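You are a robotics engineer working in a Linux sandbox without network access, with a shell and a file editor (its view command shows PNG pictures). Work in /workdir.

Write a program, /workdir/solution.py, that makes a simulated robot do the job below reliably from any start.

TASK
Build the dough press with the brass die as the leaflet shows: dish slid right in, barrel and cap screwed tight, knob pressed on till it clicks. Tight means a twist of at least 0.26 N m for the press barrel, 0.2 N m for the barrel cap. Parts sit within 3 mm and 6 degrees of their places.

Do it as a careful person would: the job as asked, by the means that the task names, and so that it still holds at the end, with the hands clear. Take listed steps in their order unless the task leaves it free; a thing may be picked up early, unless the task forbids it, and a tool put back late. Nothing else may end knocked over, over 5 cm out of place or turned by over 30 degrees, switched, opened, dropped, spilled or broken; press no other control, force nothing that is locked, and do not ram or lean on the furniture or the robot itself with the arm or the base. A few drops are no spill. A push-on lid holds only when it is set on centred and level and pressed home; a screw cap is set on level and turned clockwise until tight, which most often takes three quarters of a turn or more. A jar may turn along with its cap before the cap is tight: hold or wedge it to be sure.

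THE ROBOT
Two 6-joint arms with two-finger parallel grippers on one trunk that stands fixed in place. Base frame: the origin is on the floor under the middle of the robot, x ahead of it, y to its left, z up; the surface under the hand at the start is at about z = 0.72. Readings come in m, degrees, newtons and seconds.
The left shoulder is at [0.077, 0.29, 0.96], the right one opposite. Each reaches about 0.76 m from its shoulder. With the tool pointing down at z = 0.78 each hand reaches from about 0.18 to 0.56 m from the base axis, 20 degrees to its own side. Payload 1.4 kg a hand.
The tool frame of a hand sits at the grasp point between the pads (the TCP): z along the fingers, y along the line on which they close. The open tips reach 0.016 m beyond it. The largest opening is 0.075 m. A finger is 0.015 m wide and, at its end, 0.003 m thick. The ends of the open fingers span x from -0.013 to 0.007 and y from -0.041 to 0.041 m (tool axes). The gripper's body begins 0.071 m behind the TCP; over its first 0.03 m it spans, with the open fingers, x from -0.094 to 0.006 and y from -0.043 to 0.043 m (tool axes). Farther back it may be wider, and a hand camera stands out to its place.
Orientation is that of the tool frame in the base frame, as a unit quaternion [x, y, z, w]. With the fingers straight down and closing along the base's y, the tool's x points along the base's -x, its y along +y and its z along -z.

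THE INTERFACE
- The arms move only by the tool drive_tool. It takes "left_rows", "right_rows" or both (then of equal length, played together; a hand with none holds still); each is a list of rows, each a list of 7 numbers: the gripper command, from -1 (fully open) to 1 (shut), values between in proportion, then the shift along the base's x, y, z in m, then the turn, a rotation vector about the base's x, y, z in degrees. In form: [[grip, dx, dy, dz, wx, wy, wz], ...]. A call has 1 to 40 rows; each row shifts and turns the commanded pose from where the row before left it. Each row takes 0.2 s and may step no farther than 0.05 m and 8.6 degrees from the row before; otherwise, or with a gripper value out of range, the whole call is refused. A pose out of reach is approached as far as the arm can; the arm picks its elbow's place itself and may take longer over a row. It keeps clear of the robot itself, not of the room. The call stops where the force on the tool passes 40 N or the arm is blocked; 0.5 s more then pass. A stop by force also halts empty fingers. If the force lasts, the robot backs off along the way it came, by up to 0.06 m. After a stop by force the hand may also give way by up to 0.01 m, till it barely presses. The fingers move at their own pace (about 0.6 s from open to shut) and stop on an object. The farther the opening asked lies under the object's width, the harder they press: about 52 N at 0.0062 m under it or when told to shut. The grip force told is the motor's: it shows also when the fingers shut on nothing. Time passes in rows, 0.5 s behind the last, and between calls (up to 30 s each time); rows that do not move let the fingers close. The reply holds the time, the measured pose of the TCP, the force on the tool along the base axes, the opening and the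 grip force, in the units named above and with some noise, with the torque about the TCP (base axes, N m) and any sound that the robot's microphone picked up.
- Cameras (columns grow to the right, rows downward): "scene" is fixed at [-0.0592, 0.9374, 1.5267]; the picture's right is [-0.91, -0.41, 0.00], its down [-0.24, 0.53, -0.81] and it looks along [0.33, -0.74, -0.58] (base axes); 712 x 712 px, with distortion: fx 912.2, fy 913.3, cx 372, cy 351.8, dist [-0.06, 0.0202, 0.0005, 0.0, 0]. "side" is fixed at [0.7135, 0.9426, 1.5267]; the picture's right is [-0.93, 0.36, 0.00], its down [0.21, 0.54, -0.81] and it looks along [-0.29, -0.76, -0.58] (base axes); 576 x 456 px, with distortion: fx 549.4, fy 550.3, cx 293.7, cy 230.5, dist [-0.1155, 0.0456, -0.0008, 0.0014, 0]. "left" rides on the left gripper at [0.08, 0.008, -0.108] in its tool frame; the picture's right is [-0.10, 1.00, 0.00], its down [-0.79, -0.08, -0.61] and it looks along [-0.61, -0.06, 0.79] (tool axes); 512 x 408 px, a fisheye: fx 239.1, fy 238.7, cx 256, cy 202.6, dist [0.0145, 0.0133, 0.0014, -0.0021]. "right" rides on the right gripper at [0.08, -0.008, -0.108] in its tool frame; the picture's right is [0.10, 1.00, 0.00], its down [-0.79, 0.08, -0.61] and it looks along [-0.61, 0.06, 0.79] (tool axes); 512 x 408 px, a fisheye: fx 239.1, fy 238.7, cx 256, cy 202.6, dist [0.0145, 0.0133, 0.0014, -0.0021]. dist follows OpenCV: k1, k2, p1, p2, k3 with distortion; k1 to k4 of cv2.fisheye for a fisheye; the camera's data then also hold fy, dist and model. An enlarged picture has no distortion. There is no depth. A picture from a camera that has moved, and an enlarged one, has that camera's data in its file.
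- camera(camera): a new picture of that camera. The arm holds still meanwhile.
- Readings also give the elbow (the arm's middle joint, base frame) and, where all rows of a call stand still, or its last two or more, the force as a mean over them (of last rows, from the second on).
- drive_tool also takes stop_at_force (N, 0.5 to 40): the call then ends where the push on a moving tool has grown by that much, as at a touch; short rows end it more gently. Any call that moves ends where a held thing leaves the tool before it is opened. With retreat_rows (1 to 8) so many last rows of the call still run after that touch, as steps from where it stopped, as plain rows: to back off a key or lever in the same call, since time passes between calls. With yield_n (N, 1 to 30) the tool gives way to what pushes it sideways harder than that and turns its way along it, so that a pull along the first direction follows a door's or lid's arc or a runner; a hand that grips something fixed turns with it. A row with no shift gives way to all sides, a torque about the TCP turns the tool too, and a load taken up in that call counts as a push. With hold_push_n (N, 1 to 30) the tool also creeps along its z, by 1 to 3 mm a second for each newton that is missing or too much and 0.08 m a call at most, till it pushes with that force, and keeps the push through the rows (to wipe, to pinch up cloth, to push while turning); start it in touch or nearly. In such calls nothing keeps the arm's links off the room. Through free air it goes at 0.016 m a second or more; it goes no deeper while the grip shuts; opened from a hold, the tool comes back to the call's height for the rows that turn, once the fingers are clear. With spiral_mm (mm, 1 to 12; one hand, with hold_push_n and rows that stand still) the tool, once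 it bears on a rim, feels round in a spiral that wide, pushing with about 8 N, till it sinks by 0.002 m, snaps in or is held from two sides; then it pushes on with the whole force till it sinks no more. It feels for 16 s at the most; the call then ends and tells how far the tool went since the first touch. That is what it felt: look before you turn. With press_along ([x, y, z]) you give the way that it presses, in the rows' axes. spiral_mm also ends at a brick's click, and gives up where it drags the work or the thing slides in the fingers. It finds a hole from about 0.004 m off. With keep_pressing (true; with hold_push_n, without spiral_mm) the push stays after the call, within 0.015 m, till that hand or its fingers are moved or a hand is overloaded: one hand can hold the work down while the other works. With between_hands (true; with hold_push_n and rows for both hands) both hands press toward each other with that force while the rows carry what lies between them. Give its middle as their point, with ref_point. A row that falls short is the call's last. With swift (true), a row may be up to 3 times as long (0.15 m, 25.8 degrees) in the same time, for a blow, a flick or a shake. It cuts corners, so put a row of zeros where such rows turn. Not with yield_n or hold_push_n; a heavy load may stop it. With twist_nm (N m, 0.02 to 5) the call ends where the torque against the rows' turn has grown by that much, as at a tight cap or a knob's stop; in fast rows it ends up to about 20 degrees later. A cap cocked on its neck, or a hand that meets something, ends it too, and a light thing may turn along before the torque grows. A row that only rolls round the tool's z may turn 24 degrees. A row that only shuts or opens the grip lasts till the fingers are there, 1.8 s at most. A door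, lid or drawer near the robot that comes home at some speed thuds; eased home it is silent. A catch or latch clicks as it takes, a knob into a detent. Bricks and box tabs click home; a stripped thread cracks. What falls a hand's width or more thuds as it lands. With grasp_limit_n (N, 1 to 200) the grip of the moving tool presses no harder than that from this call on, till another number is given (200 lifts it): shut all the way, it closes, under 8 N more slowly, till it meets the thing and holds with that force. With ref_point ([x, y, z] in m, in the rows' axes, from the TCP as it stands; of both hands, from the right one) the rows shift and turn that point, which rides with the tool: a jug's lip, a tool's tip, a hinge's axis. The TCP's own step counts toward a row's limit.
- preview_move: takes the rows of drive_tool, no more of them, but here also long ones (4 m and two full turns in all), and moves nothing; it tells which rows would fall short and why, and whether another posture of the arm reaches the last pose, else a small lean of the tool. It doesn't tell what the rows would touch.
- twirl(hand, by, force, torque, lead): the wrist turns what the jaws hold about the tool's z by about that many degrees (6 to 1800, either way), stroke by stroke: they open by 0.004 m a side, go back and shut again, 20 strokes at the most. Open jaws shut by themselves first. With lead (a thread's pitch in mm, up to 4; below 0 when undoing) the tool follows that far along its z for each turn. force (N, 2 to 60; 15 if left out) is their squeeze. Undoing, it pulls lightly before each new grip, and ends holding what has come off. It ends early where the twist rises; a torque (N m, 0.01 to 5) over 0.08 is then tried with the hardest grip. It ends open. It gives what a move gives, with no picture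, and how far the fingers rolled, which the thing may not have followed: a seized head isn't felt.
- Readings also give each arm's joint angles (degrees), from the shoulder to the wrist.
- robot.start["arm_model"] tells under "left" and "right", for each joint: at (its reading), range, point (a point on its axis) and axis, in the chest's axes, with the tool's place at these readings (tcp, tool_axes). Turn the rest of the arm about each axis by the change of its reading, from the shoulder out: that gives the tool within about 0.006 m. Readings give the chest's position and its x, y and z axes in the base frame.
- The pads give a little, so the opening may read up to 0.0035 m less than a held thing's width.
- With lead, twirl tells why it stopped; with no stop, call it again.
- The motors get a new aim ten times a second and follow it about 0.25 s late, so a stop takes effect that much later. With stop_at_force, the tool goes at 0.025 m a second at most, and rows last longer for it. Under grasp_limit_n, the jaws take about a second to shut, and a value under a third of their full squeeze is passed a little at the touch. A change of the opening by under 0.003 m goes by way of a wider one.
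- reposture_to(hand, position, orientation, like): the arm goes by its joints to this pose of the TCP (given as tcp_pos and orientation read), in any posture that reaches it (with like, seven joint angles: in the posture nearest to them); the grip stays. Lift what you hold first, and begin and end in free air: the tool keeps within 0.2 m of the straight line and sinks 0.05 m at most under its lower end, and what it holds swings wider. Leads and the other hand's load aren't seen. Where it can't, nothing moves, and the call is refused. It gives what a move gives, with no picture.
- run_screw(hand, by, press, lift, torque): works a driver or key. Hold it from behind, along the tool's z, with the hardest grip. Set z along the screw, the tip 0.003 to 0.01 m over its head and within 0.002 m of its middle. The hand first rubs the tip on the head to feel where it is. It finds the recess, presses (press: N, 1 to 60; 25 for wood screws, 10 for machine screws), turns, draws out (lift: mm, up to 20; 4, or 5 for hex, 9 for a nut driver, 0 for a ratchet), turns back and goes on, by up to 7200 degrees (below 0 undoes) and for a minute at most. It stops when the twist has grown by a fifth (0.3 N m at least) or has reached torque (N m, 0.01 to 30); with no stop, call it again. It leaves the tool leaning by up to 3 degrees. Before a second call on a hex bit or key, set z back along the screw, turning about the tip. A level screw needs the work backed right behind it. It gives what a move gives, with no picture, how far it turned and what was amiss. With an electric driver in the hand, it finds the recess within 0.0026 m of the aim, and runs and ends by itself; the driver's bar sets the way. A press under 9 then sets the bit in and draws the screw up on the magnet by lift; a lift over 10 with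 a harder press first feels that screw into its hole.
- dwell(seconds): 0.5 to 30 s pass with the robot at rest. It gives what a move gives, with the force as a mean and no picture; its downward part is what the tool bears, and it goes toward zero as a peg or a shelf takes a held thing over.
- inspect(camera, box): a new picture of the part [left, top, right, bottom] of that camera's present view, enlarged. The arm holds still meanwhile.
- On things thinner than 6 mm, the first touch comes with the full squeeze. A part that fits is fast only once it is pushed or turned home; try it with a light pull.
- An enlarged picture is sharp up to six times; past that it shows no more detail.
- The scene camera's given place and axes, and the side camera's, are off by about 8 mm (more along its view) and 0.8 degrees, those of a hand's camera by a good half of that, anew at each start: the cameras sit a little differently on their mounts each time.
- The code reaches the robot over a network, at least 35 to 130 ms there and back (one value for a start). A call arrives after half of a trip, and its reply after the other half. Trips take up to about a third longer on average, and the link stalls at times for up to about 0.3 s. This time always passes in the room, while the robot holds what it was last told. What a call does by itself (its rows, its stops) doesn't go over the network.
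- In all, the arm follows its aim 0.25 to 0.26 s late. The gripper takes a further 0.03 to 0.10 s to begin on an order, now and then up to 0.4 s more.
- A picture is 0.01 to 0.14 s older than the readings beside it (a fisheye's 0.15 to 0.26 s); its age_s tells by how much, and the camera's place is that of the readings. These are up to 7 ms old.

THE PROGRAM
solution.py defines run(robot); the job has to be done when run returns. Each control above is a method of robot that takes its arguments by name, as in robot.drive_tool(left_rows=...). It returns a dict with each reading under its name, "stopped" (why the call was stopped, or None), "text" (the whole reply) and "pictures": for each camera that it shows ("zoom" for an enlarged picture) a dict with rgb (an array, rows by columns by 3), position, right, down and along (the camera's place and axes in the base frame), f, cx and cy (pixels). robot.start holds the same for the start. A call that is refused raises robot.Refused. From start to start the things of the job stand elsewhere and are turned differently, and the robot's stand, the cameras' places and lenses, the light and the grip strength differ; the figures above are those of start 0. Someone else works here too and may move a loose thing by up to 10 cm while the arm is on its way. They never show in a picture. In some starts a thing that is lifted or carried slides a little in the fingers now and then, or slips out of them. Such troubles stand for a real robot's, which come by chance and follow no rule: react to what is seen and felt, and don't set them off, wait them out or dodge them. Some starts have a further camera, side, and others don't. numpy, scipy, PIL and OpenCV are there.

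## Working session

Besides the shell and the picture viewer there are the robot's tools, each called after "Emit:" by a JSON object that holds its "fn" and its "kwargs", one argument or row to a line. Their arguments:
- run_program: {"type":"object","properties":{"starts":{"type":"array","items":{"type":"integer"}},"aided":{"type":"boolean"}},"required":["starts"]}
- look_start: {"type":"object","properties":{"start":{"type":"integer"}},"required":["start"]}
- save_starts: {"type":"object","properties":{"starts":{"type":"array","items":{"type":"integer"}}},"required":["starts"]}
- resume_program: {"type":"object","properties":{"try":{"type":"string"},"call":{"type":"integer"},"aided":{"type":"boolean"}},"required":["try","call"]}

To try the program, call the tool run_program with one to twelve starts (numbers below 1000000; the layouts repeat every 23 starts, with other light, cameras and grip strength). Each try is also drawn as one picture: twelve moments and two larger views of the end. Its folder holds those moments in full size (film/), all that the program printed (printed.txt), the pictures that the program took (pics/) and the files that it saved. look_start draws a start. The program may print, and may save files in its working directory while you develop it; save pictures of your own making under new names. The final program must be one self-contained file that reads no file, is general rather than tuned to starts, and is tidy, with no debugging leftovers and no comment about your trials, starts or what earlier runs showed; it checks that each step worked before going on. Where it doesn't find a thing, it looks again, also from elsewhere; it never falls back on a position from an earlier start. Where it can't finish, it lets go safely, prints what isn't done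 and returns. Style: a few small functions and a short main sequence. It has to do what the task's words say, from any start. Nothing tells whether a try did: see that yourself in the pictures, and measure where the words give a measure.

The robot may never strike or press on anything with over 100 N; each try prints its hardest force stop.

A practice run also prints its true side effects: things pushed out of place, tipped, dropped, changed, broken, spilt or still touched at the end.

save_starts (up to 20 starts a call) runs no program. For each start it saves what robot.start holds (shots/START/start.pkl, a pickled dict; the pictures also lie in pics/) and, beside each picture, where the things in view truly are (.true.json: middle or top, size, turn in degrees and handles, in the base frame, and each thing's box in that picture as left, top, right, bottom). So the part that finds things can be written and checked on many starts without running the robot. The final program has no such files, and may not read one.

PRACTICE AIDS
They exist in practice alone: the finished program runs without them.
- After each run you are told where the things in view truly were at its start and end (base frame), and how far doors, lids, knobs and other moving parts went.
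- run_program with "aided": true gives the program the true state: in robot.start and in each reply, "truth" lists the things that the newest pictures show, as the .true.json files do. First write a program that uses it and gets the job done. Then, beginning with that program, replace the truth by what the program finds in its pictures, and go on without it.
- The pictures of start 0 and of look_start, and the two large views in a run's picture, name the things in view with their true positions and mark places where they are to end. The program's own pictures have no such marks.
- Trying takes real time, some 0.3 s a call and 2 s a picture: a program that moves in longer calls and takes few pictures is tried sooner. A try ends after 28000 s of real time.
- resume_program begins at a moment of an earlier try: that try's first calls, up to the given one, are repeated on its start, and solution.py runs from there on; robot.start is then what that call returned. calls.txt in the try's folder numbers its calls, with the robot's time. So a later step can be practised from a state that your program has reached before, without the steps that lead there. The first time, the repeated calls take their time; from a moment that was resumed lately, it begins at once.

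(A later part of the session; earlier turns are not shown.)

Emit:
{"fn": "run_program", "kwargs": {
  "starts": [1,2,3,4,6,11,12,14,17,19,20,22],
  "aided": true
}}

```text
start 1: the program ran to its end; ended at 583 s after 380 calls; force stops 0; side effects: none; picture: runs/019_start1/film.png
truly, at the start (base frame, m): press stand middle [0.489, 0.026, 0.762], turned 85.0 degrees; catch dish middle [0.495, -0.3, 0.729], turned -77.0 degrees; stick die middle [0.432, 0.138, 0.726], turned -20.0 degrees; press gasket middle [0.508, 0.229, 0.734], turned -96.0 degrees; press plunger middle [0.42, -0.09, 0.787], turned -95.0 degrees; press barrel middle [0.527, 0.142, 0.774], turned -97.0 degrees; barrel cap middle [0.445, -0.176, 0.728], turned -77.0 degrees; palm knob middle [0.687, 0.228, 0.732], turned 150.0 degrees; noodle die middle [0.44, 0.295, 0.726], turned -90.0 degrees; blue tray left inner wall middle [0.52, -0.438, 0.721], turned to 0.0 degrees (shut 90.0, open 0.0); blue tray left front ear middle [0.431, -0.491, 0.721], turned to 0.0 degrees (shut 90.0, open 0.0); blue tray left wall top middle [0.52, -0.465, 0.721], turned to 0.0 degrees (shut 90.0, open 0.0); gasket rest middle [0.508, 0.229, 0.726], turned -96.0 degrees; blue tray left outer wall middle [0.52, -0.493, 0.721], turned to 0.0 degrees (shut 90.0, open 0.0); leaflet middle [0.755, -0.087, 0.853], turned -78.0 degrees
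truly, at the end (base frame, m): press stand middle [0.489, 0.026, 0.762], turned 85.0 degrees; catch dish middle [0.504, 0.018, 0.745], turned 80.0 degrees; stick die middle [0.432, 0.138, 0.726], turned -20.0 degrees; press gasket middle [0.508, 0.229, 0.734], turned -96.0 degrees; press plunger middle [0.42, -0.09, 0.787], turned -95.0 degrees; press barrel middle [0.527, 0.142, 0.774], turned -97.0 degrees; barrel cap middle [0.445, -0.176, 0.728], turned -77.0 degrees; palm knob middle [0.687, 0.228, 0.732], turned 150.0 degrees; leaflet middle [0.755, -0.087, 0.853], turned -78.0 degrees; noodle die middle [0.44, 0.295, 0.726], turned -90.0 degrees; gasket rest middle [0.508, 0.229, 0.726], turned -96.0 degrees; side plate middle [0.815, -0.15, 1.06], turned 90.0 degrees; egg middle [0.807, -0.153, 1.076], turned 17.0 degrees; trivet middle [0.83, 0.22, 1.059], turned 90.0 degrees
truly, parts that move: blue tray left inner wall turns from 90 (shut) to 0 (open) degrees: 0 at the start, 0 to 0 on the way, 0 at the end; blue tray left front ear turns from 90 (shut) to 0 (open) degrees: 0 at the start, 0 to 0 on the way, 0 at the end; blue tray left wall top turns from 90 (shut) to 0 (open) degrees: 0 at the start, 0 to 0 on the way, 0 at the end; blue tray left outer wall turns from 90 (shut) to 0 (open) degrees: 0 at the start, 0 to 0 on the way, 0 at the end; blue tray front wall turns from 90 (shut) to 0 (open) degrees: 0 at the start, 0 to 0 on the way, 0 at the end; blue tray left back ear turns from 90 (shut) to 0 (open) degrees: 0 at the start, 0 to 0 on the way, 0 at the end
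Stopped: the dish has been moved. Not fitted: dish, die, gasket, barrel, plunger, cap, knob.

start 2: the program ran to its end; ended at 842 s after 486 calls; force stops 0; side effects: none; picture: runs/019_start2/film.png
truly, at the start (base frame, m): press stand middle [0.421, 0.004, 0.762], turned -103.0 degrees; catch dish middle [0.415, -0.295, 0.729], turned -90.0 degrees; stick die middle [0.366, 0.129, 0.726], turned -14.0 degrees; press gasket middle [0.352, 0.224, 0.734], turned -79.0 degrees; press plunger middle [0.425, -0.168, 0.787], turned -36.0 degrees; press barrel middle [0.447, 0.144, 0.774], turned -151.0 degrees; barrel cap middle [0.33, -0.192, 0.728], turned 126.0 degrees; palm knob middle [0.493, 0.277, 0.732], turned -153.0 degrees; gasket rest middle [0.352, 0.224, 0.726], turned -79.0 degrees; leaflet middle [0.625, -0.079, 0.853], turned -90.0 degrees; noodle die middle [0.34, 0.295, 0.726], turned -90.0 degrees; blue tray left inner wall middle [0.42, -0.438, 0.721], turned to 0.0 degrees (shut 90.0, open 0.0); blue tray left wall top middle [0.42, -0.465, 0.721], turned to 0.0 degrees (shut 90.0, open 0.0); egg middle [0.707, -0.153, 1.076], turned 17.0 degrees; side plate middle [0.715, -0.15, 1.06], turned 90.0 degrees; blue tray left front ear middle [0.331, -0.491, 0.721], turned to 0.0 degrees (shut 90.0, open 0.0)
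truly, at the end (base frame, m): press stand middle [0.421, 0.004, 0.762], turned -103.0 degrees; catch dish middle [0.408, 0.007, 0.741], turned 77.0 degrees; stick die middle [0.426, 0.003, 0.808], turned -64.0 degrees; press gasket middle [0.426, 0.003, 0.807], turned -125.0 degrees; press plunger middle [0.425, 0.004, 0.881], turned -17.0 degrees; press barrel middle [0.426, 0.003, 0.85], turned -179.0 degrees; barrel cap middle [0.426, 0.003, 0.902], turned 142.0 degrees; palm knob middle [0.425, 0.004, 0.951], turned 170.0 degrees; noodle die middle [0.34, 0.295, 0.726], turned -90.0 degrees; blue tray left front ear middle [0.331, -0.491, 0.721], turned to 0.0 degrees (shut 90.0, open 0.0); blue tray left inner wall middle [0.42, -0.438, 0.721], turned to 0.0 degrees (shut 90.0, open 0.0); gasket rest middle [0.352, 0.224, 0.726], turned -79.0 degrees; blue tray left wall top middle [0.42, -0.465, 0.721], turned to 0.0 degrees (shut 90.0, open 0.0); blue tray left outer wall middle [0.42, -0.493, 0.721], turned to 0.0 degrees (shut 90.0, open 0.0); blue tray front wall middle [0.329, -0.62, 0.721], turned to 0.0 degrees (shut 90.0, open 0.0); blue tray left back ear middle [0.509, -0.491, 0.721], turned to 0.0 degrees (shut 90.0, open 0.0)
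truly, parts that move: blue tray left inner wall turns from 90 (shut) to 0 (open) degrees: 0 at the start, 0 to 0 on the way, 0 at the end; blue tray left wall top turns from 90 (shut) to 0 (open) degrees: 0 at the start, 0 to 0 on the way, 0 at the end; blue tray left front ear turns from 90 (shut) to 0 (open) degrees: 0 at the start, 0 to 0 on the way, 0 at the end; blue tray left outer wall turns from 90 (shut) to 0 (open) degrees: 0 at the start, 0 to 0 on the way, 0 at the end; blue tray front wall turns from 90 (shut) to 0 (open) degrees: 0 at the start, 0 to 0 on the way, 0 at the end; blue tray left back ear turns from 90 (shut) to 0 (open) degrees: 0 at the start, 0 to 0 on the way, 0 at the end

start 3: the program ran to its end; ended at 849 s after 507 calls; force stops 0; side effects: none; picture: runs/019_start3/film.png
truly, at the start (base frame, m): press stand middle [0.457, 0.019, 0.762], turned 4.0 degrees; catch dish middle [0.376, -0.319, 0.729], turned -55.0 degrees; stick die middle [0.325, 0.117, 0.726], turned 149.0 degrees; press gasket middle [0.327, 0.21, 0.734], turned -56.0 degrees; press plunger middle [0.338, 0.024, 0.787], turned 117.0 degrees; press barrel middle [0.491, 0.17, 0.774], turned 72.0 degrees; barrel cap middle [0.395, -0.128, 0.728], turned 7.0 degrees; palm knob middle [0.448, 0.277, 0.732], turned 71.0 degrees; gasket rest middle [0.327, 0.21, 0.726], turned -56.0 degrees; noodle die middle [0.34, 0.295, 0.726], turned -90.0 degrees; leaflet middle [0.671, -0.061, 0.853], turned -84.0 degrees; blue tray left inner wall middle [0.42, -0.438, 0.721], turned to 0.0 degrees (shut 90.0, open 0.0); egg middle [0.707, -0.153, 1.076], turned 17.0 degrees; side plate middle [0.715, -0.15, 1.06], turned 90.0 degrees; blue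 tray left wall top middle [0.42, -0.465, 0.721], turned to 0.0 degrees (shut 90.0, open 0.0); trivet middle [0.73, 0.22, 1.059], turned 90.0 degrees
truly, at the end (base frame, m): press stand middle [0.457, 0.019, 0.762], turned 4.0 degrees; catch dish middle [0.458, 0.005, 0.741], turned 3.0 degrees; stick die middle [0.457, 0.024, 0.808], turned 148.0 degrees; press gasket middle [0.457, 0.024, 0.807], turned -110.0 degrees; press plunger middle [0.457, 0.025, 0.881], turned 126.0 degrees; press barrel middle [0.457, 0.024, 0.85], turned 40.0 degrees; barrel cap middle [0.457, 0.024, 0.902], turned 16.0 degrees; palm knob middle [0.457, 0.025, 0.951], turned 41.0 degrees; blue tray left front ear middle [0.331, -0.491, 0.721], turned to 0.0 degrees (shut 90.0, open 0.0); noodle die middle [0.34, 0.295, 0.726], turned -90.0 degrees; blue tray left inner wall middle [0.42, -0.438, 0.721], turned to 0.0 degrees (shut 90.0, open 0.0); blue tray left wall top middle [0.42, -0.465, 0.721], turned to 0.0 degrees (shut 90.0, open 0.0); blue tray left outer wall middle [0.42, -0.493, 0.721], turned to 0.0 degrees (shut 90.0, open 0.0); gasket rest middle [0.327, 0.21, 0.726], turned -56.0 degrees; blue tray left back ear middle [0.509, -0.491, 0.721], turned to 0.0 degrees (shut 90.0, open 0.0); blue tray front wall middle [0.329, -0.62, 0.721], turned to 0.0 degrees (shut 90.0, open 0.0)
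truly, parts that move: blue tray left inner wall turns from 90 (shut) to 0 (open) degrees: 0 at the start, 0 to 0 on the way, 0 at the end; blue tray left wall top turns from 90 (shut) to 0 (open) degrees: 0 at the start, 0 to 0 on the way, 0 at the end; blue tray left front ear turns from 90 (shut) to 0 (open) degrees: 0 at the start, 0 to 0 on the way, 0 at the end; blue tray left outer wall turns from 90 (shut) to 0 (open) degrees: 0 at the start, 0 to 0 on the way, 0 at the end; blue tray front wall turns from 90 (shut) to 0 (open) degrees: 0 at the start, 0 to 0 on the way, 0 at the end; blue tray left back ear turns from 90 (shut) to 0 (open) degrees: 0 at the start, 0 to 0 on the way, 0 at the end

start 4: the program ran to its end; ended at 703 s after 498 calls; force stops 0; side effects: none; picture: runs/019_start4/film.png
truly, at the start (base frame, m): press stand middle [0.56, -0.03, 0.762], turned -90.0 degrees; catch dish middle [0.578, -0.276, 0.729], turned 124.0 degrees; stick die middle [0.475, 0.088, 0.726], turned -36.0 degrees; press gasket middle [0.564, 0.192, 0.734], turned -84.0 degrees; press plunger middle [0.465, -0.36, 0.787], turned -109.0 degrees; press barrel middle [0.633, 0.093, 0.774], turned -59.0 degrees; barrel cap middle [0.469, -0.158, 0.728], turned -71.0 degrees; palm knob middle [0.556, 0.289, 0.732], turned -92.0 degrees; noodle die middle [0.49, 0.245, 0.726], turned -90.0 degrees; gasket rest middle [0.564, 0.192, 0.726], turned -84.0 degrees
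truly, at the end (base frame, m): press stand middle [0.56, -0.03, 0.762], turned -90.0 degrees; catch dish middle [0.546, -0.029, 0.741], turned 90.0 degrees; stick die middle [0.565, -0.031, 0.808], turned -42.0 degrees; press gasket middle [0.564, -0.031, 0.807], turned -125.0 degrees; press plunger middle [0.465, -0.36, 0.787], turned -109.0 degrees; press barrel middle [0.591, 0.17, 0.754], turned 19.0 degrees; barrel cap middle [0.469, -0.158, 0.728], turned -71.0 degrees; palm knob middle [0.556, 0.289, 0.732], turned -92.0 degrees; noodle die middle [0.49, 0.245, 0.726], turned -90.0 degrees; blue tray left front ear middle [0.481, -0.541, 0.721], turned to 0.0 degrees (shut 90.0, open 0.0); gasket rest middle [0.563, 0.197, 0.726], turned -85.0 degrees; blue tray left inner wall middle [0.57, -0.488, 0.721], turned to 0.0 degrees (shut 90.0, open 0.0); blue tray left wall top middle [0.57, -0.515, 0.721], turned to 0.0 degrees (shut 90.0, open 0.0)
truly, parts that move: blue tray left front ear turns from 90 (shut) to 0 (open) degrees: 0 at the start, 0 to 0 on the way, 0 at the end; blue tray left inner wall turns from 90 (shut) to 0 (open) degrees: 0 at the start, 0 to 0 on the way, 0 at the end; blue tray left wall top turns from 90 (shut) to 0 (open) degrees: 0 at the start, 0 to 0 on the way, 0 at the end; blue tray left outer wall turns from 90 (shut) to 0 (open) degrees: 0 at the start, 0 to 0 on the way, 0 at the end; blue tray front wall turns from 90 (shut) to 0 (open) degrees: 0 at the start, 0 to 0 on the way, 0 at the end; blue tray left back ear turns from 90 (shut) to 0 (open) degrees: 0 at the start, 0 to 0 on the way, 0 at the end
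Stopped: the barrel cannot be found. Not fitted: barrel, plunger, cap, knob.

start 6: the program ran to its end; ended at 1371 s after 879 calls; force stops 0; side effects: dp knob on the floor; picture: runs/019_start6/film.png
truly, at the start (base frame, m): press stand middle [0.43, 0.005, 0.762], turned 18.0 degrees; catch dish middle [0.504, -0.294, 0.729], turned -6.0 degrees; stick die middle [0.385, 0.152, 0.726], turned -158.0 degrees; press gasket middle [0.455, 0.241, 0.734], turned -90.0 degrees; press plunger middle [0.522, -0.152, 0.787], turned 52.0 degrees; press barrel middle [0.53, 0.155, 0.774], turned 38.0 degrees; barrel cap middle [0.404, -0.188, 0.728], turned -93.0 degrees; palm knob middle [0.685, 0.246, 0.732], turned 47.0 degrees; noodle die middle [0.39, 0.295, 0.726], turned -90.0 degrees; blue tray left inner wall middle [0.47, -0.438, 0.721], turned to 0.0 degrees (shut 90.0, open 0.0); gasket rest middle [0.455, 0.241, 0.726], turned -90.0 degrees; blue tray left wall top middle [0.47, -0.465, 0.721], turned to 0.0 degrees (shut 90.0, open 0.0); blue tray left front ear middle [0.381, -0.491, 0.721], turned to 0.0 degrees (shut 90.0, open 0.0); leaflet middle [0.708, -0.069, 0.853], turned -93.0 degrees; blue tray left outer wall middle [0.47, -0.493, 0.721], turned to 0.0 degrees (shut 90.0, open 0.0); egg middle [0.757, -0.153, 1.076], turned 17.0 degrees
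truly, at the end (base frame, m): press stand middle [0.43, 0.005, 0.762], turned 18.0 degrees; catch dish middle [0.433, -0.009, 0.741], turned 17.0 degrees; stick die middle [0.428, 0.01, 0.808], turned -172.0 degrees; press gasket middle [0.428, 0.01, 0.807], turned -137.0 degrees; press plunger middle [0.428, 0.01, 0.881], turned 74.0 degrees; press barrel middle [0.428, 0.01, 0.85], turned 7.0 degrees; barrel cap middle [0.428, 0.01, 0.902], turned -73.0 degrees; palm knob middle [0.351, 0.946, 0.021], turned -75.0 degrees; noodle die middle [0.39, 0.295, 0.726], turned -90.0 degrees; blue tray left front ear middle [0.381, -0.491, 0.721], turned to 0.0 degrees (shut 90.0, open 0.0); gasket rest middle [0.455, 0.241, 0.726], turned -90.0 degrees; blue tray left inner wall middle [0.47, -0.438, 0.721], turned to 0.0 degrees (shut 90.0, open 0.0); blue tray left wall top middle [0.47, -0.465, 0.721], turned to 0.0 degrees (shut 90.0, open 0.0); blue tray left outer wall middle [0.47, -0.493, 0.721], turned to 0.0 degrees (shut 90.0, open 0.0); blue tray front wall middle [0.379, -0.62, 0.721], turned to 0.0 degrees (shut 90.0, open 0.0); blue tray left back ear middle [0.559, -0.491, 0.721], turned to 0.0 degrees (shut 90.0, open 0.0)
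truly, parts that move: blue tray left inner wall turns from 90 (shut) to 0 (open) degrees: 0 at the start, 0 to 0 on the way, 0 at the end; blue tray left wall top turns from 90 (shut) to 0 (open) degrees: 0 at the start, 0 to 0 on the way, 0 at the end; blue tray left front ear turns from 90 (shut) to 0 (open) degrees: 0 at the start, 0 to 0 on the way, 0 at the end; blue tray left outer wall turns from 90 (shut) to 0 (open) degrees: 0 at the start, 0 to 0 on the way, 0 at the end; blue tray front wall turns from 90 (shut) to 0 (open) degrees: 0 at the start, 0 to 0 on the way, 0 at the end; blue tray left back ear turns from 90 (shut) to 0 (open) degrees: 0 at the start, 0 to 0 on the way, 0 at the end; blue tray back wall turns from 90 (shut) to 0 (open) degrees: 0 at the start, 0 to 0 on the way, 0 at the end
Stopped: the knob cannot be found. Not fitted: knob.

start 11: the program ran to its end; ended at 870 s after 490 calls; force stops 0; side effects: none; picture: runs/019_start11/film.png
truly, at the start (base frame, m): press stand middle [0.583, 0.02, 0.762], turned -94.0 degrees; catch dish middle [0.519, -0.274, 0.729], turned -106.0 degrees; stick die middle [0.488, 0.143, 0.726], turned -77.0 degrees; press gasket middle [0.477, 0.214, 0.734], turned -72.0 degrees; press plunger middle [0.436, -0.129, 0.787], turned -4.0 degrees; press barrel middle [0.596, 0.161, 0.774], turned 176.0 degrees; barrel cap middle [0.522, -0.153, 0.728], turned 129.0 degrees; palm knob middle [0.654, 0.265, 0.732], turned -153.0 degrees; noodle die middle [0.49, 0.295, 0.726], turned -90.0 degrees; gasket rest middle [0.477, 0.214, 0.726], turned -72.0 degrees
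truly, at the end (base frame, m): press stand middle [0.583, 0.02, 0.762], turned -94.0 degrees; catch dish middle [0.569, 0.021, 0.741], turned -93.0 degrees; stick die middle [0.588, 0.019, 0.808], turned -74.0 degrees; press gasket middle [0.588, 0.019, 0.807], turned -108.0 degrees; press plunger middle [0.582, 0.016, 0.883], turned 2.0 degrees; press barrel middle [0.588, 0.02, 0.85], turned 147.0 degrees; barrel cap middle [0.581, 0.016, 0.909], turned 140.0 degrees; palm knob middle [0.654, 0.265, 0.732], turned -153.0 degrees; leaflet middle [0.792, -0.022, 0.853], turned -92.0 degrees; noodle die middle [0.49, 0.295, 0.726], turned -90.0 degrees; gasket rest middle [0.477, 0.214, 0.726], turned -72.0 degrees; egg middle [0.857, -0.152, 1.076], turned 17.0 degrees; side plate middle [0.865, -0.15, 1.06], turned 90.0 degrees; trivet middle [0.88, 0.22, 1.059], turned 90.0 degrees
truly, parts that move: blue tray left front ear turns from 90 (shut) to 0 (open) degrees: 0 at the start, 0 to 0 on the way, 0 at the end; blue tray left inner wall turns from 90 (shut) to 0 (open) degrees: 0 at the start, 0 to 0 on the way, 0 at the end; blue tray left wall top turns from 90 (shut) to 0 (open) degrees: 0 at the start, 0 to 0 on the way, 0 at the end; blue tray front wall turns from 90 (shut) to 0 (open) degrees: 0 at the start, 0 to 0 on the way, 0 at the end; blue tray left outer wall turns from 90 (shut) to 0 (open) degrees: 0 at the start, 0 to 0 on the way, 0 at the end; blue tray left back ear turns from 90 (shut) to 0 (open) degrees: 0 at the start, 0 to 0 on the way, 0 at the end
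Stopped: the cap is not where it was. Not fitted: cap, knob.

start 12: the program ran to its end; ended at 796 s after 457 calls; force stops 0; side effects: none; picture: runs/019_start12/film.png
truly, at the start (base frame, m): press stand middle [0.341, 0.048, 0.762], turned -83.0 degrees; catch dish middle [0.402, -0.254, 0.729], turned -115.0 degrees; stick die middle [0.282, 0.166, 0.726], turned 161.0 degrees; press gasket middle [0.32, 0.284, 0.734], turned -92.0 degrees; press plunger middle [0.374, -0.102, 0.787], turned -23.0 degrees; press barrel middle [0.434, 0.229, 0.774], turned 120.0 degrees; barrel cap middle [0.294, -0.087, 0.728], turned -32.0 degrees; palm knob middle [0.525, 0.36, 0.732], turned 18.0 degrees; gasket rest middle [0.32, 0.284, 0.726], turned -92.0 degrees; noodle die middle [0.29, 0.345, 0.726], turned -90.0 degrees; leaflet middle [0.629, 0.031, 0.853], turned -78.0 degrees; egg middle [0.657, -0.103, 1.076], turned 17.0 degrees; side plate middle [0.665, -0.1, 1.06], turned 90.0 degrees; blue tray left inner wall middle [0.37, -0.388, 0.721], turned to 0.0 degrees (shut 90.0, open 0.0); blue tray left wall top middle [0.37, -0.415, 0.721], turned to 0.0 degrees (shut 90.0, open 0.0); trivet middle [0.68, 0.27, 1.059], turned 90.0 degrees
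truly, at the end (base frame, m): press stand middle [0.341, 0.047, 0.762], turned -83.0 degrees; catch dish middle [0.328, 0.047, 0.741], turned -83.0 degrees; stick die middle [0.347, 0.048, 0.808], turned 160.0 degrees; press gasket middle [0.346, 0.048, 0.807], turned -130.0 degrees; press plunger middle [0.346, 0.049, 0.881], turned -4.0 degrees; press barrel middle [0.346, 0.048, 0.85], turned 78.0 degrees; barrel cap middle [0.346, 0.048, 0.902], turned -27.0 degrees; palm knob middle [0.346, 0.049, 0.951], turned -30.0 degrees; noodle die middle [0.29, 0.345, 0.726], turned -90.0 degrees; blue tray left front ear middle [0.281, -0.441, 0.721], turned to 0.0 degrees (shut 90.0, open 0.0); blue tray left inner wall middle [0.37, -0.388, 0.721], turned to 0.0 degrees (shut 90.0, open 0.0); blue tray left wall top middle [0.37, -0.415, 0.721], turned to 0.0 degrees (shut 90.0, open 0.0); blue tray left outer wall middle [0.37, -0.443, 0.721], turned to 0.0 degrees (shut 90.0, open 0.0); gasket rest middle [0.32, 0.284, 0.726], turned -92.0 degrees; blue tray left back ear middle [0.459, -0.441, 0.721], turned to 0.0 degrees (shut 90.0, open 0.0); blue tray front wall middle [0.279, -0.57, 0.721], turned to 0.0 degrees (shut 90.0, open 0.0)
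truly, parts that move: blue tray left inner wall turns from 90 (shut) to 0 (open) degrees: 0 at the start, 0 to 0 on the way, 0 at the end; blue tray left wall top turns from 90 (shut) to 0 (open) degrees: 0 at the start, 0 to 0 on the way, 0 at the end; blue tray left front ear turns from 90 (shut) to 0 (open) degrees: 0 at the start, 0 to 0 on the way, 0 at the end; blue tray left outer wall turns from 90 (shut) to 0 (open) degrees: 0 at the start, 0 to 0 on the way, 0 at the end; blue tray left back ear turns from 90 (shut) to 0 (open) degrees: 0 at the start, 0 to 0 on the way, 0 at the end; blue tray front wall turns from 90 (shut) to 0 (open) degrees: 0 at the start, 0 to 0 on the way, 0 at the end

start 14: the program ran to its end; ended at 958 s after 551 calls; force stops 0; side effects: none; picture: runs/019_start14/film.png
truly, at the start (base frame, m): press stand middle [0.522, 0.0, 0.762], turned -82.0 degrees; catch dish middle [0.478, -0.321, 0.729], turned -71.0 degrees; stick die middle [0.445, 0.148, 0.726], turned 126.0 degrees; press gasket middle [0.511, 0.252, 0.734], turned -92.0 degrees; press plunger middle [0.533, -0.13, 0.787], turned 85.0 degrees; press barrel middle [0.579, 0.124, 0.774], turned -9.0 degrees; barrel cap middle [0.41, -0.167, 0.728], turned 73.0 degrees; palm knob middle [0.58, 0.238, 0.732], turned -176.0 degrees; noodle die middle [0.44, 0.295, 0.726], turned -90.0 degrees; blue tray left inner wall middle [0.52, -0.438, 0.721], turned to 0.0 degrees (shut 90.0, open 0.0); blue tray left front ear middle [0.431, -0.491, 0.721], turned to 0.0 degrees (shut 90.0, open 0.0); blue tray left wall top middle [0.52, -0.465, 0.721], turned to 0.0 degrees (shut 90.0, open 0.0); gasket rest middle [0.511, 0.252, 0.726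], turned -92.0 degrees; blue tray left outer wall middle [0.52, -0.493, 0.721], turned to 0.0 degrees (shut 90.0, open 0.0)
truly, at the end (base frame, m): press stand middle [0.522, 0.0, 0.762], turned -82.0 degrees; catch dish middle [0.509, -0.003, 0.741], turned 99.0 degrees; stick die middle [0.528, 0.0, 0.808], turned 114.0 degrees; press gasket middle [0.527, 0.001, 0.807], turned -117.0 degrees; press plunger middle [0.527, 0.001, 0.881], turned 95.0 degrees; press barrel middle [0.527, 0.0, 0.85], turned -33.0 degrees; barrel cap middle [0.527, 0.0, 0.902], turned 84.0 degrees; palm knob middle [0.527, 0.001, 0.951], turned 172.0 degrees; blue tray left front ear middle [0.431, -0.491, 0.721], turned to 0.0 degrees (shut 90.0, open 0.0); noodle die middle [0.44, 0.295, 0.726], turned -90.0 degrees; blue tray left inner wall middle [0.52, -0.438, 0.721], turned to 0.0 degrees (shut 90.0, open 0.0); blue tray left wall top middle [0.52, -0.465, 0.721], turned to 0.0 degrees (shut 90.0, open 0.0); blue tray left outer wall middle [0.52, -0.493, 0.721], turned to 0.0 degrees (shut 90.0, open 0.0); blue tray front wall middle [0.429, -0.62, 0.721], turned to 0.0 degrees (shut 90.0, open 0.0); gasket rest middle [0.511, 0.252, 0.726], turned -92.0 degrees; blue tray middle [0.52, -0.62, 0.721], turned -90.0 degrees
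truly, parts that move: blue tray left inner wall turns from 90 (shut) to 0 (open) degrees: 0 at the start, 0 to 0 on the way, 0 at the end; blue tray left front ear turns from 90 (shut) to 0 (open) degrees: 0 at the start, 0 to 0 on the way, 0 at the end; blue tray left wall top turns from 90 (shut) to 0 (open) degrees: 0 at the start, 0 to 0 on the way, 0 at the end; blue tray left outer wall turns from 90 (shut) to 0 (open) degrees: 0 at the start, 0 to 0 on the way, 0 at the end; blue tray front wall turns from 90 (shut) to 0 (open) degrees: 0 at the start, 0 to 0 on the way, 0 at the end; blue tray left back ear turns from 90 (shut) to 0 (open) degrees: 0 at the start, 0 to 0 on the way, 0 at the end; blue tray back wall turns from 90 (shut) to 0 (open) degrees: 0 at the start, 0 to 0 on the way, 0 at the end

start 17: the program ran to its end; ended at 895 s after 535 calls; force stops 0; side effects: none; picture: runs/019_start17/film.png
truly, at the start (base frame, m): press stand middle [0.376, -0.011, 0.762], turned 103.0 degrees; catch dish middle [0.339, -0.331, 0.729], turned -162.0 degrees; stick die middle [0.281, 0.127, 0.726], turned -177.0 degrees; press gasket middle [0.323, 0.219, 0.734], turned -92.0 degrees; press plunger middle [0.38, -0.179, 0.787], turned 80.0 degrees; press barrel middle [0.387, 0.119, 0.774], turned -84.0 degrees; barrel cap middle [0.299, -0.2, 0.728], turned -166.0 degrees; palm knob middle [0.414, 0.248, 0.732], turned -9.0 degrees; gasket rest middle [0.323, 0.219, 0.726], turned -92.0 degrees; egg middle [0.657, -0.153, 1.076], turned 17.0 degrees; noodle die middle [0.29, 0.295, 0.726], turned -90.0 degrees; side plate middle [0.665, -0.15, 1.06], turned 90.0 degrees; blue tray left inner wall middle [0.37, -0.438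, 0.721], turned to 0.0 degrees (shut 90.0, open 0.0); blue tray left wall top middle [0.37, -0.465, 0.721], turned to 0.0 degrees (shut 90.0, open 0.0); leaflet middle [0.597, -0.051, 0.853], turned -87.0 degrees; blue tray left front ear middle [0.281, -0.491, 0.721], turned to 0.0 degrees (shut 90.0, open 0.0)
truly, at the end (base frame, m): press stand middle [0.376, -0.011, 0.762], turned 103.0 degrees; catch dish middle [0.39, -0.008, 0.741], turned -77.0 degrees; stick die middle [0.371, -0.012, 0.808], turned -155.0 degrees; press gasket middle [0.371, -0.012, 0.807], turned -130.0 degrees; press plunger middle [0.371, -0.011, 0.881], turned 102.0 degrees; press barrel middle [0.371, -0.012, 0.85], turned -111.0 degrees; barrel cap middle [0.371, -0.012, 0.902], turned -159.0 degrees; palm knob middle [0.371, -0.011, 0.951], turned -45.0 degrees; noodle die middle [0.29, 0.295, 0.726], turned -90.0 degrees; blue tray left inner wall middle [0.37, -0.438, 0.721], turned to 0.0 degrees (shut 90.0, open 0.0); blue tray left front ear middle [0.281, -0.491, 0.721], turned to 0.0 degrees (shut 90.0, open 0.0); blue tray left wall top middle [0.37, -0.465, 0.721], turned to 0.0 degrees (shut 90.0, open 0.0); blue tray left outer wall middle [0.37, -0.493, 0.721], turned to 0.0 degrees (shut 90.0, open 0.0); gasket rest middle [0.323, 0.219, 0.726], turned -92.0 degrees; blue tray left back ear middle [0.459, -0.491, 0.721], turned to 0.0 degrees (shut 90.0, open 0.0); blue tray front wall middle [0.279, -0.62, 0.721], turned to 0.0 degrees (shut 90.0, open 0.0)
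truly, parts that move: blue tray left inner wall turns from 90 (shut) to 0 (open) degrees: 0 at the start, 0 to 0 on the way, 0 at the end; blue tray left wall top turns from 90 (shut) to 0 (open) degrees: 0 at the start, 0 to 0 on the way, 0 at the end; blue tray left front ear turns from 90 (shut) to 0 (open) degrees: 0 at the start, 0 to 0 on the way, 0 at the end; blue tray left outer wall turns from 90 (shut) to 0 (open) degrees: 0 at the start, 0 to 0 on the way, 0 at the end; blue tray left back ear turns from 90 (shut) to 0 (open) degrees: 0 at the start, 0 to 0 on the way, 0 at the end; blue tray front wall turns from 90 (shut) to 0 (open) degrees: 0 at the start, 0 to 0 on the way, 0 at the end; blue tray back wall turns from 90 (shut) to 0 (open) degrees: 0 at the start, 0 to 0 on the way, 0 at the end

start 19: the program ran to its end; ended at 335 s after 219 calls; force stops 0; side effects: none; picture: runs/019_start19/film.png
truly, at the start (base frame, m): press stand middle [0.478, -0.017, 0.762], turned -88.0 degrees; catch dish middle [0.576, -0.314, 0.729], turned -151.0 degrees; stick die middle [0.52, 0.205, 0.726], turned -102.0 degrees; press gasket middle [0.422, 0.18, 0.734], turned -92.0 degrees; press plunger middle [0.538, -0.164, 0.787], turned 100.0 degrees; press barrel middle [0.586, 0.121, 0.774], turned -150.0 degrees; barrel cap middle [0.452, -0.162, 0.728], turned 10.0 degrees; palm knob middle [0.576, 0.314, 0.732], turned 15.0 degrees; gasket rest middle [0.422, 0.18, 0.726], turned -92.0 degrees; noodle die middle [0.44, 0.295, 0.726], turned -90.0 degrees
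truly, at the end (base frame, m): press stand middle [0.478, -0.017, 0.762], turned -88.0 degrees; catch dish middle [0.594, -0.261, 0.729], turned -150.0 degrees; stick die middle [0.52, 0.205, 0.726], turned -102.0 degrees; press gasket middle [0.422, 0.18, 0.734], turned -92.0 degrees; press plunger middle [0.538, -0.164, 0.787], turned 100.0 degrees; press barrel middle [0.586, 0.121, 0.774], turned -150.0 degrees; barrel cap middle [0.452, -0.162, 0.728], turned 10.0 degrees; palm knob middle [0.576, 0.314, 0.732], turned 15.0 degrees; gasket rest middle [0.422, 0.18, 0.726], turned -92.0 degrees; noodle die middle [0.44, 0.295, 0.726], turned -90.0 degrees; leaflet middle [0.758, -0.085, 0.853], turned -89.0 degrees
truly, parts that move: blue tray left front ear turns from 90 (shut) to 0 (open) degrees: 0 at the start, 0 to 0 on the way, 0 at the end; blue tray left inner wall turns from 90 (shut) to 0 (open) degrees: 0 at the start, 0 to 0 on the way, 0 at the end; blue tray left wall top turns from 90 (shut) to 0 (open) degrees: 0 at the start, 0 to 0 on the way, 0 at the end; blue tray left outer wall turns from 90 (shut) to 0 (open) degrees: 0 at the start, 0 to 0 on the way, 0 at the end; blue tray front wall turns from 90 (shut) to 0 (open) degrees: 0 at the start, 0 to 0 on the way, 0 at the end; blue tray left back ear turns from 90 (shut) to 0 (open) degrees: 0 at the start, 0 to 0 on the way, 0 at the end
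Stopped: the dish is not where it was. Not fitted: dish, die, gasket, barrel, plunger, cap, knob.

start 20: the program ran to its end; ended at 958 s after 563 calls; force stops 1, the hardest at 42 N; side effects: none; picture: runs/019_start20/film.png
truly, at the start (base frame, m): press stand middle [0.416, -0.017, 0.762], turned -72.0 degrees; catch dish middle [0.358, -0.335, 0.729], turned 26.0 degrees; stick die middle [0.432, 0.128, 0.726], turned -108.0 degrees; press gasket middle [0.334, 0.156, 0.734], turned -104.0 degrees; press plunger middle [0.447, -0.21, 0.787], turned 8.0 degrees; press barrel middle [0.515, 0.125, 0.774], turned -121.0 degrees; barrel cap middle [0.337, -0.18, 0.728], turned 69.0 degrees; palm knob middle [0.515, 0.232, 0.732], turned 110.0 degrees; gasket rest middle [0.334, 0.156, 0.726], turned -104.0 degrees; noodle die middle [0.34, 0.245, 0.726], turned -90.0 degrees; leaflet middle [0.639, -0.168, 0.853], turned -93.0 degrees; egg middle [0.707, -0.203, 1.076], turned 17.0 degrees; side plate middle [0.715, -0.2, 1.06], turned 90.0 degrees; blue tray left inner wall middle [0.42, -0.488, 0.721], turned to 0.0 degrees (shut 90.0, open 0.0); blue tray left wall top middle [0.42, -0.515, 0.721], turned to 0.0 degrees (shut 90.0, open 0.0); blue tray left front ear middle [0.331, -0.541, 0.721], turned to 0.0 degrees (shut 90.0, open 0.0)
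truly, at the end (base frame, m): press stand middle [0.416, -0.017, 0.762], turned -72.0 degrees; catch dish middle [0.403, -0.021, 0.741], turned 108.0 degrees; stick die middle [0.421, -0.016, 0.808], turned -145.0 degrees; press gasket middle [0.42, -0.016, 0.807], turned -129.0 degrees; press plunger middle [0.42, -0.015, 0.881], turned 33.0 degrees; press barrel middle [0.421, -0.016, 0.85], turned -152.0 degrees; barrel cap middle [0.421, -0.016, 0.902], turned 82.0 degrees; palm knob middle [0.42, -0.015, 0.951], turned 76.0 degrees; noodle die middle [0.34, 0.245, 0.726], turned -90.0 degrees; blue tray left front ear middle [0.331, -0.541, 0.721], turned to 0.0 degrees (shut 90.0, open 0.0); blue tray left inner wall middle [0.42, -0.488, 0.721], turned to 0.0 degrees (shut 90.0, open 0.0); blue tray left wall top middle [0.42, -0.515, 0.721], turned to 0.0 degrees (shut 90.0, open 0.0); blue tray left outer wall middle [0.42, -0.543, 0.721], turned to 0.0 degrees (shut 90.0, open 0.0); gasket rest middle [0.334, 0.156, 0.726], turned -104.0 degrees; blue tray left back ear middle [0.509, -0.541, 0.721], turned to 0.0 degrees (shut 90.0, open 0.0); blue tray front wall middle [0.329, -0.67, 0.721], turned to 0.0 degrees (shut 90.0, open 0.0)
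truly, parts that move: blue tray left inner wall turns from 90 (shut) to 0 (open) degrees: 0 at the start, 0 to 0 on the way, 0 at the end; blue tray left wall top turns from 90 (shut) to 0 (open) degrees: 0 at the start, 0 to 0 on the way, 0 at the end; blue tray left front ear turns from 90 (shut) to 0 (open) degrees: 0 at the start, 0 to 0 on the way, 0 at the end; blue tray left outer wall turns from 90 (shut) to 0 (open) degrees: 0 at the start, 0 to 0 on the way, 0 at the end; blue tray left back ear turns from 90 (shut) to 0 (open) degrees: 0 at the start, 0 to 0 on the way, 0 at the end; blue tray front wall turns from 90 (shut) to 0 (open) degrees: 0 at the start, 0 to 0 on the way, 0 at the end

start 22: the program ran to its end; ended at 1045 s after 647 calls; force stops 0; side effects: none; picture: runs/019_start22/film.png
truly, at the start (base frame, m): press stand middle [0.472, 0.006, 0.762], turned -78.0 degrees; catch dish middle [0.425, -0.34, 0.729], turned 83.0 degrees; stick die middle [0.353, 0.133, 0.726], turned -128.0 degrees; press gasket middle [0.49, 0.273, 0.734], turned -61.0 degrees; press plunger middle [0.435, -0.153, 0.787], turned 28.0 degrees; press barrel middle [0.552, 0.167, 0.774], turned -111.0 degrees; barrel cap middle [0.35, -0.176, 0.728], turned 116.0 degrees; palm knob middle [0.654, 0.251, 0.732], turned -149.0 degrees; noodle die middle [0.39, 0.295, 0.726], turned -90.0 degrees; gasket rest middle [0.49, 0.273, 0.726], turned -61.0 degrees; blue tray left inner wall middle [0.47, -0.438, 0.721], turned to 0.0 degrees (shut 90.0, open 0.0); blue tray left front ear middle [0.381, -0.491, 0.721], turned to 0.0 degrees (shut 90.0, open 0.0)
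truly, at the end (base frame, m): press stand middle [0.473, 0.008, 0.762], turned -79.0 degrees; catch dish middle [0.459, 0.007, 0.745], turned -79.0 degrees; stick die middle [0.478, 0.009, 0.808], turned -135.0 degrees; press gasket middle [0.478, 0.009, 0.807], turned -125.0 degrees; press plunger middle [0.477, 0.009, 0.881], turned 42.0 degrees; press barrel middle [0.478, 0.009, 0.85], turned -144.0 degrees; barrel cap middle [0.478, 0.009, 0.902], turned 113.0 degrees; palm knob middle [0.477, 0.009, 0.951], turned -178.0 degrees; noodle die middle [0.39, 0.295, 0.726], turned -90.0 degrees; blue tray left front ear middle [0.381, -0.491, 0.721], turned to 0.0 degrees (shut 90.0, open 0.0); blue tray left inner wall middle [0.47, -0.438, 0.721], turned to 0.0 degrees (shut 90.0, open 0.0); blue tray left wall top middle [0.47, -0.465, 0.721], turned to 0.0 degrees (shut 90.0, open 0.0); blue tray left outer wall middle [0.47, -0.493, 0.721], turned to 0.0 degrees (shut 90.0, open 0.0); gasket rest middle [0.49, 0.273, 0.726], turned -61.0 degrees; blue tray front wall middle [0.379, -0.62, 0.721], turned to 0.0 degrees (shut 90.0, open 0.0); blue tray left back ear middle [0.559, -0.491, 0.721], turned to 0.0 degrees (shut 90.0, open 0.0)
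truly, parts that move: blue tray left inner wall turns from 90 (shut) to 0 (open) degrees: 0 at the start, 0 to 0 on the way, 0 at the end; blue tray left front ear turns from 90 (shut) to 0 (open) degrees: 0 at the start, 0 to 0 on the way, 0 at the end; blue tray left wall top turns from 90 (shut) to 0 (open) degrees: 0 at the start, 0 to 0 on the way, 0 at the end; blue tray left outer wall turns from 90 (shut) to 0 (open) degrees: 0 at the start, 0 to 0 on the way, 0 at the end; blue tray front wall turns from 90 (shut) to 0 (open) degrees: 0 at the start, 0 to 0 on the way, 0 at the end; blue tray left back ear turns from 90 (shut) to 0 (open) degrees: 0 at the start, 0 to 0 on the way, 0 at the end; blue tray back wall turns from 90 (shut) to 0 (open) degrees: 0 at the start, 0 to 0 on the way, 0 at the end
```

```bash
cd /workdir && for s in 1 2 3 4 6 11 12 14 17 19 20 22; do echo "== $s"; grep -E "TROUBLE|SLID|MOVED" runs/019_start$s/log.txt | cut -c1-170 | head -20; done; cat dev/sq.py
```

```text
== 1
TROUBLE the right arm could not be calibrated
   SLID dish [  7.  -1. -10.   1.   1.   0.]
   SLID dish [-2.  0.  5.  0. -1. -1.]
TROUBLE the dish does not go between the rails
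TROUBLE the dish does not lie in its place
TROUBLE the dish has been moved
TROUBLE the dish is not where it was
TROUBLE the dish is not where it was
TROUBLE the dish has been moved
== 2
== 3
   SLID gasket [ 2. -0.  5.  0. -0. -0.]
== 4
TROUBLE the stand is not where it was
   MOVED rest [0.564, 0.192, 0.726] -84.0 @ 204 -> [0.563, 0.197, 0.726] -85.0 tilt 0 @ 205
TROUBLE the barrel is not between the fingers
TROUBLE the barrel cannot be found
TROUBLE the barrel cannot be found
TROUBLE the barrel cannot be found
TROUBLE the barrel cannot be found
TROUBLE the barrel cannot be found
== 6
TROUBLE the left arm could not be calibrated
TROUBLE the dish does not lie in its place
TROUBLE the dish has been moved
   SLID dish [-1.  0. -5. -1. -5. -1.]
TROUBLE the dish does not lie in its place
TROUBLE the dish is not between the fingers
   SLID dish [-3.  0. -5. -1. -5. -1.]
TROUBLE the barrel is not between the fingers
   SLID knob [  9.   0. -14.  -0.   3.   0.]
   MOVED knob [0.626, 0.403, 0.754] 147.0 @ 705 -> [0.626, 0.899, 0.021] 76.0 tilt 83 @ 706
   MOVED knob [0.626, 0.899, 0.021] 76.0 @ 706 -> [0.624, 0.905, 0.021] -25.0 tilt 83 @ 707
TROUBLE the knob does not lie in its place
   MOVED knob [0.624, 0.905, 0.021] -25.0 @ 707 -> [0.359, 0.955, 0.021] 30.0 tilt 83 @ 708
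   MOVED knob [0.359, 0.955, 0.021] 30.0 @ 708 -> [0.351, 0.946, 0.021] -75.0 tilt 83 @ 709
TROUBLE the knob cannot be found
TROUBLE the knob cannot be found
TROUBLE the knob is not where it was
TROUBLE the knob is not where it was
TROUBLE the knob cannot be found
== 11
   MOVED barrel [0.596, 0.161, 0.774] 176.0 @ 14 -> [0.585, 0.258, 0.774] 177.0 tilt 0 @ 15
TROUBLE the dish is not between the fingers
   SLID cap [ 6.  0. -9. -0.  1.  0.]
   SLID cap [-1.  0.  7. -0.  9.  0.]
   SLID cap [-7.  0. 10.  0.  2. -0.]
   MOVED plunger [0.59, 0.021, 0.882] 3.0 @ 437 -> [0.583, 0.016, 0.883] 2.0 tilt 5 @ 438
TROUBLE the cap does not lie in its place
TROUBLE the cap is not where it was
TROUBLE the cap is not where it was
TROUBLE the cap is not where it was
TROUBLE the cap is not where it was
TROUBLE the cap is not where it was
== 12
   SLID knob [-3. -0.  4.  0. -7. -0.]
== 14
   SLID plunger [ 9. -1.  9.  0. -1. -0.]
TROUBLE the knob is not between the fingers
   SLID knob [-3. -0.  5.  0. -9. -0.]
   SLID knob [ 3.  0. -4. -0.  8.  0.]
== 17
   SLID dish [ 4. -0. -2.  0. -3.  0.]
TROUBLE the dish does not lie in its place
   SLID dish [-1.  0.  6. -0. -4.  0.]
   SLID barrel [ 2. -0.  6. -0.  0. -0.]
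== 19
   MOVED dish [0.576, -0.314, 0.729] -151.0 @ 51 -> [0.594, -0.261, 0.729] -150.0 tilt 0 @ 52
TROUBLE the dish is not where it was
TROUBLE the dish is not between the fingers
   SLID dish [-46.  -0. -41.   0. -21.  -0.]
   SLID dish [ 8. -0. 15.  0.  5.  0.]
TROUBLE the dish does not lie in its place
TROUBLE the dish is not between the fingers
   SLID dish [-43.   0. -26.  -0.  29.  -0.]
   SLID dish [11.  0. 29.  0.  0. -0.]
TROUBLE the dish is not between the fingers
TROUBLE the dish is not where it was
== 20
TROUBLE the right hand has met something
== 22
TROUBLE the dish does not lie in its place
   SLID knob [ 5.  0. -8. -0.  5.  0.]
   SLID knob [-10.  -1.  11.   0. -12.  -0.]
import sys,re
# sq.py run [from-text>... [max lines]] [-v]
a=sys.argv[1:]; verbose='-v' in a; a=[x for x in a if x!='-v']
out=[]
for l in open(f'/workdir/runs/{a[0]}/log.txt'):
    l=re.sub(r'head pan,tilt: \[.*?\]','',l).rstrip()
    m=re.match(r'\s+TRUE (\w+) \[(.*?)\] yaw (\S+) tilt (\S+) \[(.*?)\]',l)
    if m: out[-1]+=f" |{m[1][:3]} {[round(float(x)*1e3) for x in m[2].split(',')]} y{float(m[3]):.0f} t{m[4]}".replace(', ',','); continue
    if l.startswith('keys'): continue
    if l.startswith('#'):
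        if not verbose and not re.search('STOP|heard|push|spiral|reach',l): continue
        l=re.sub(r'\.\d(?=[,\]] ?[-\dF])','',l,count=3).replace(', ',',').replace("'",'').replace(',press_along: [0,0,-1]','').replace('the commanded pose is now the measured one','').replace('stopped in ','')[:190]
        l=re.sub(r'^(#\d+) \S+',r'\1',l); l=re.sub(r'STOP row (\d+) \(\w+ hand\): the torque.*',r'TQ\1',l)
    l=re.sub(r'(?<=\S) +',' ',l).replace('[ ','[').replace(' ]',']').replace(' fit ',' ').replace(' share ',' ').replace('np.float64',''); l=re.sub(r' at \[.*?\]','',l).strip()
    l=re.sub(r'(\d)\.(?=[ \]])',r'\1',l); l=re.sub(r'-0(?=[ \]])','0',l); l=re.sub(r'(\.\d\d)\d+',r'\1',l)
    if l.startswith('height'):
        if verbose: out[-1]+=' h'+l[7:].replace(' lateral ','')
    elif l.startswith(('cost','->','worst','LOWERED')) and out: out[-1]+='; '+l.replace('LOWERED ','L')
    elif l.startswith('MOVED') and not verbose: pass
    elif l.startswith('pic') and not verbose:
        l=re.sub(r' moved \[.*?\]','',l) if ' err ' in l else re.sub(r'moved \[(\S+ \S+ \S+).*?\]',r'm[\1]',l)
        out[-1]+=' <'+l[4:].replace(' 0.',' .').replace(' err ',' e')+'>'
    else: out.append(l)
i=0
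if len(a)>1:
    for key in a[1].split('>'):
        i=next((k for k,l in enumerate(out) if k>i and key in l),i)
print('\n'.join(out[i:i+(int(a[2]) if len(a)>2 else 60)]))
```

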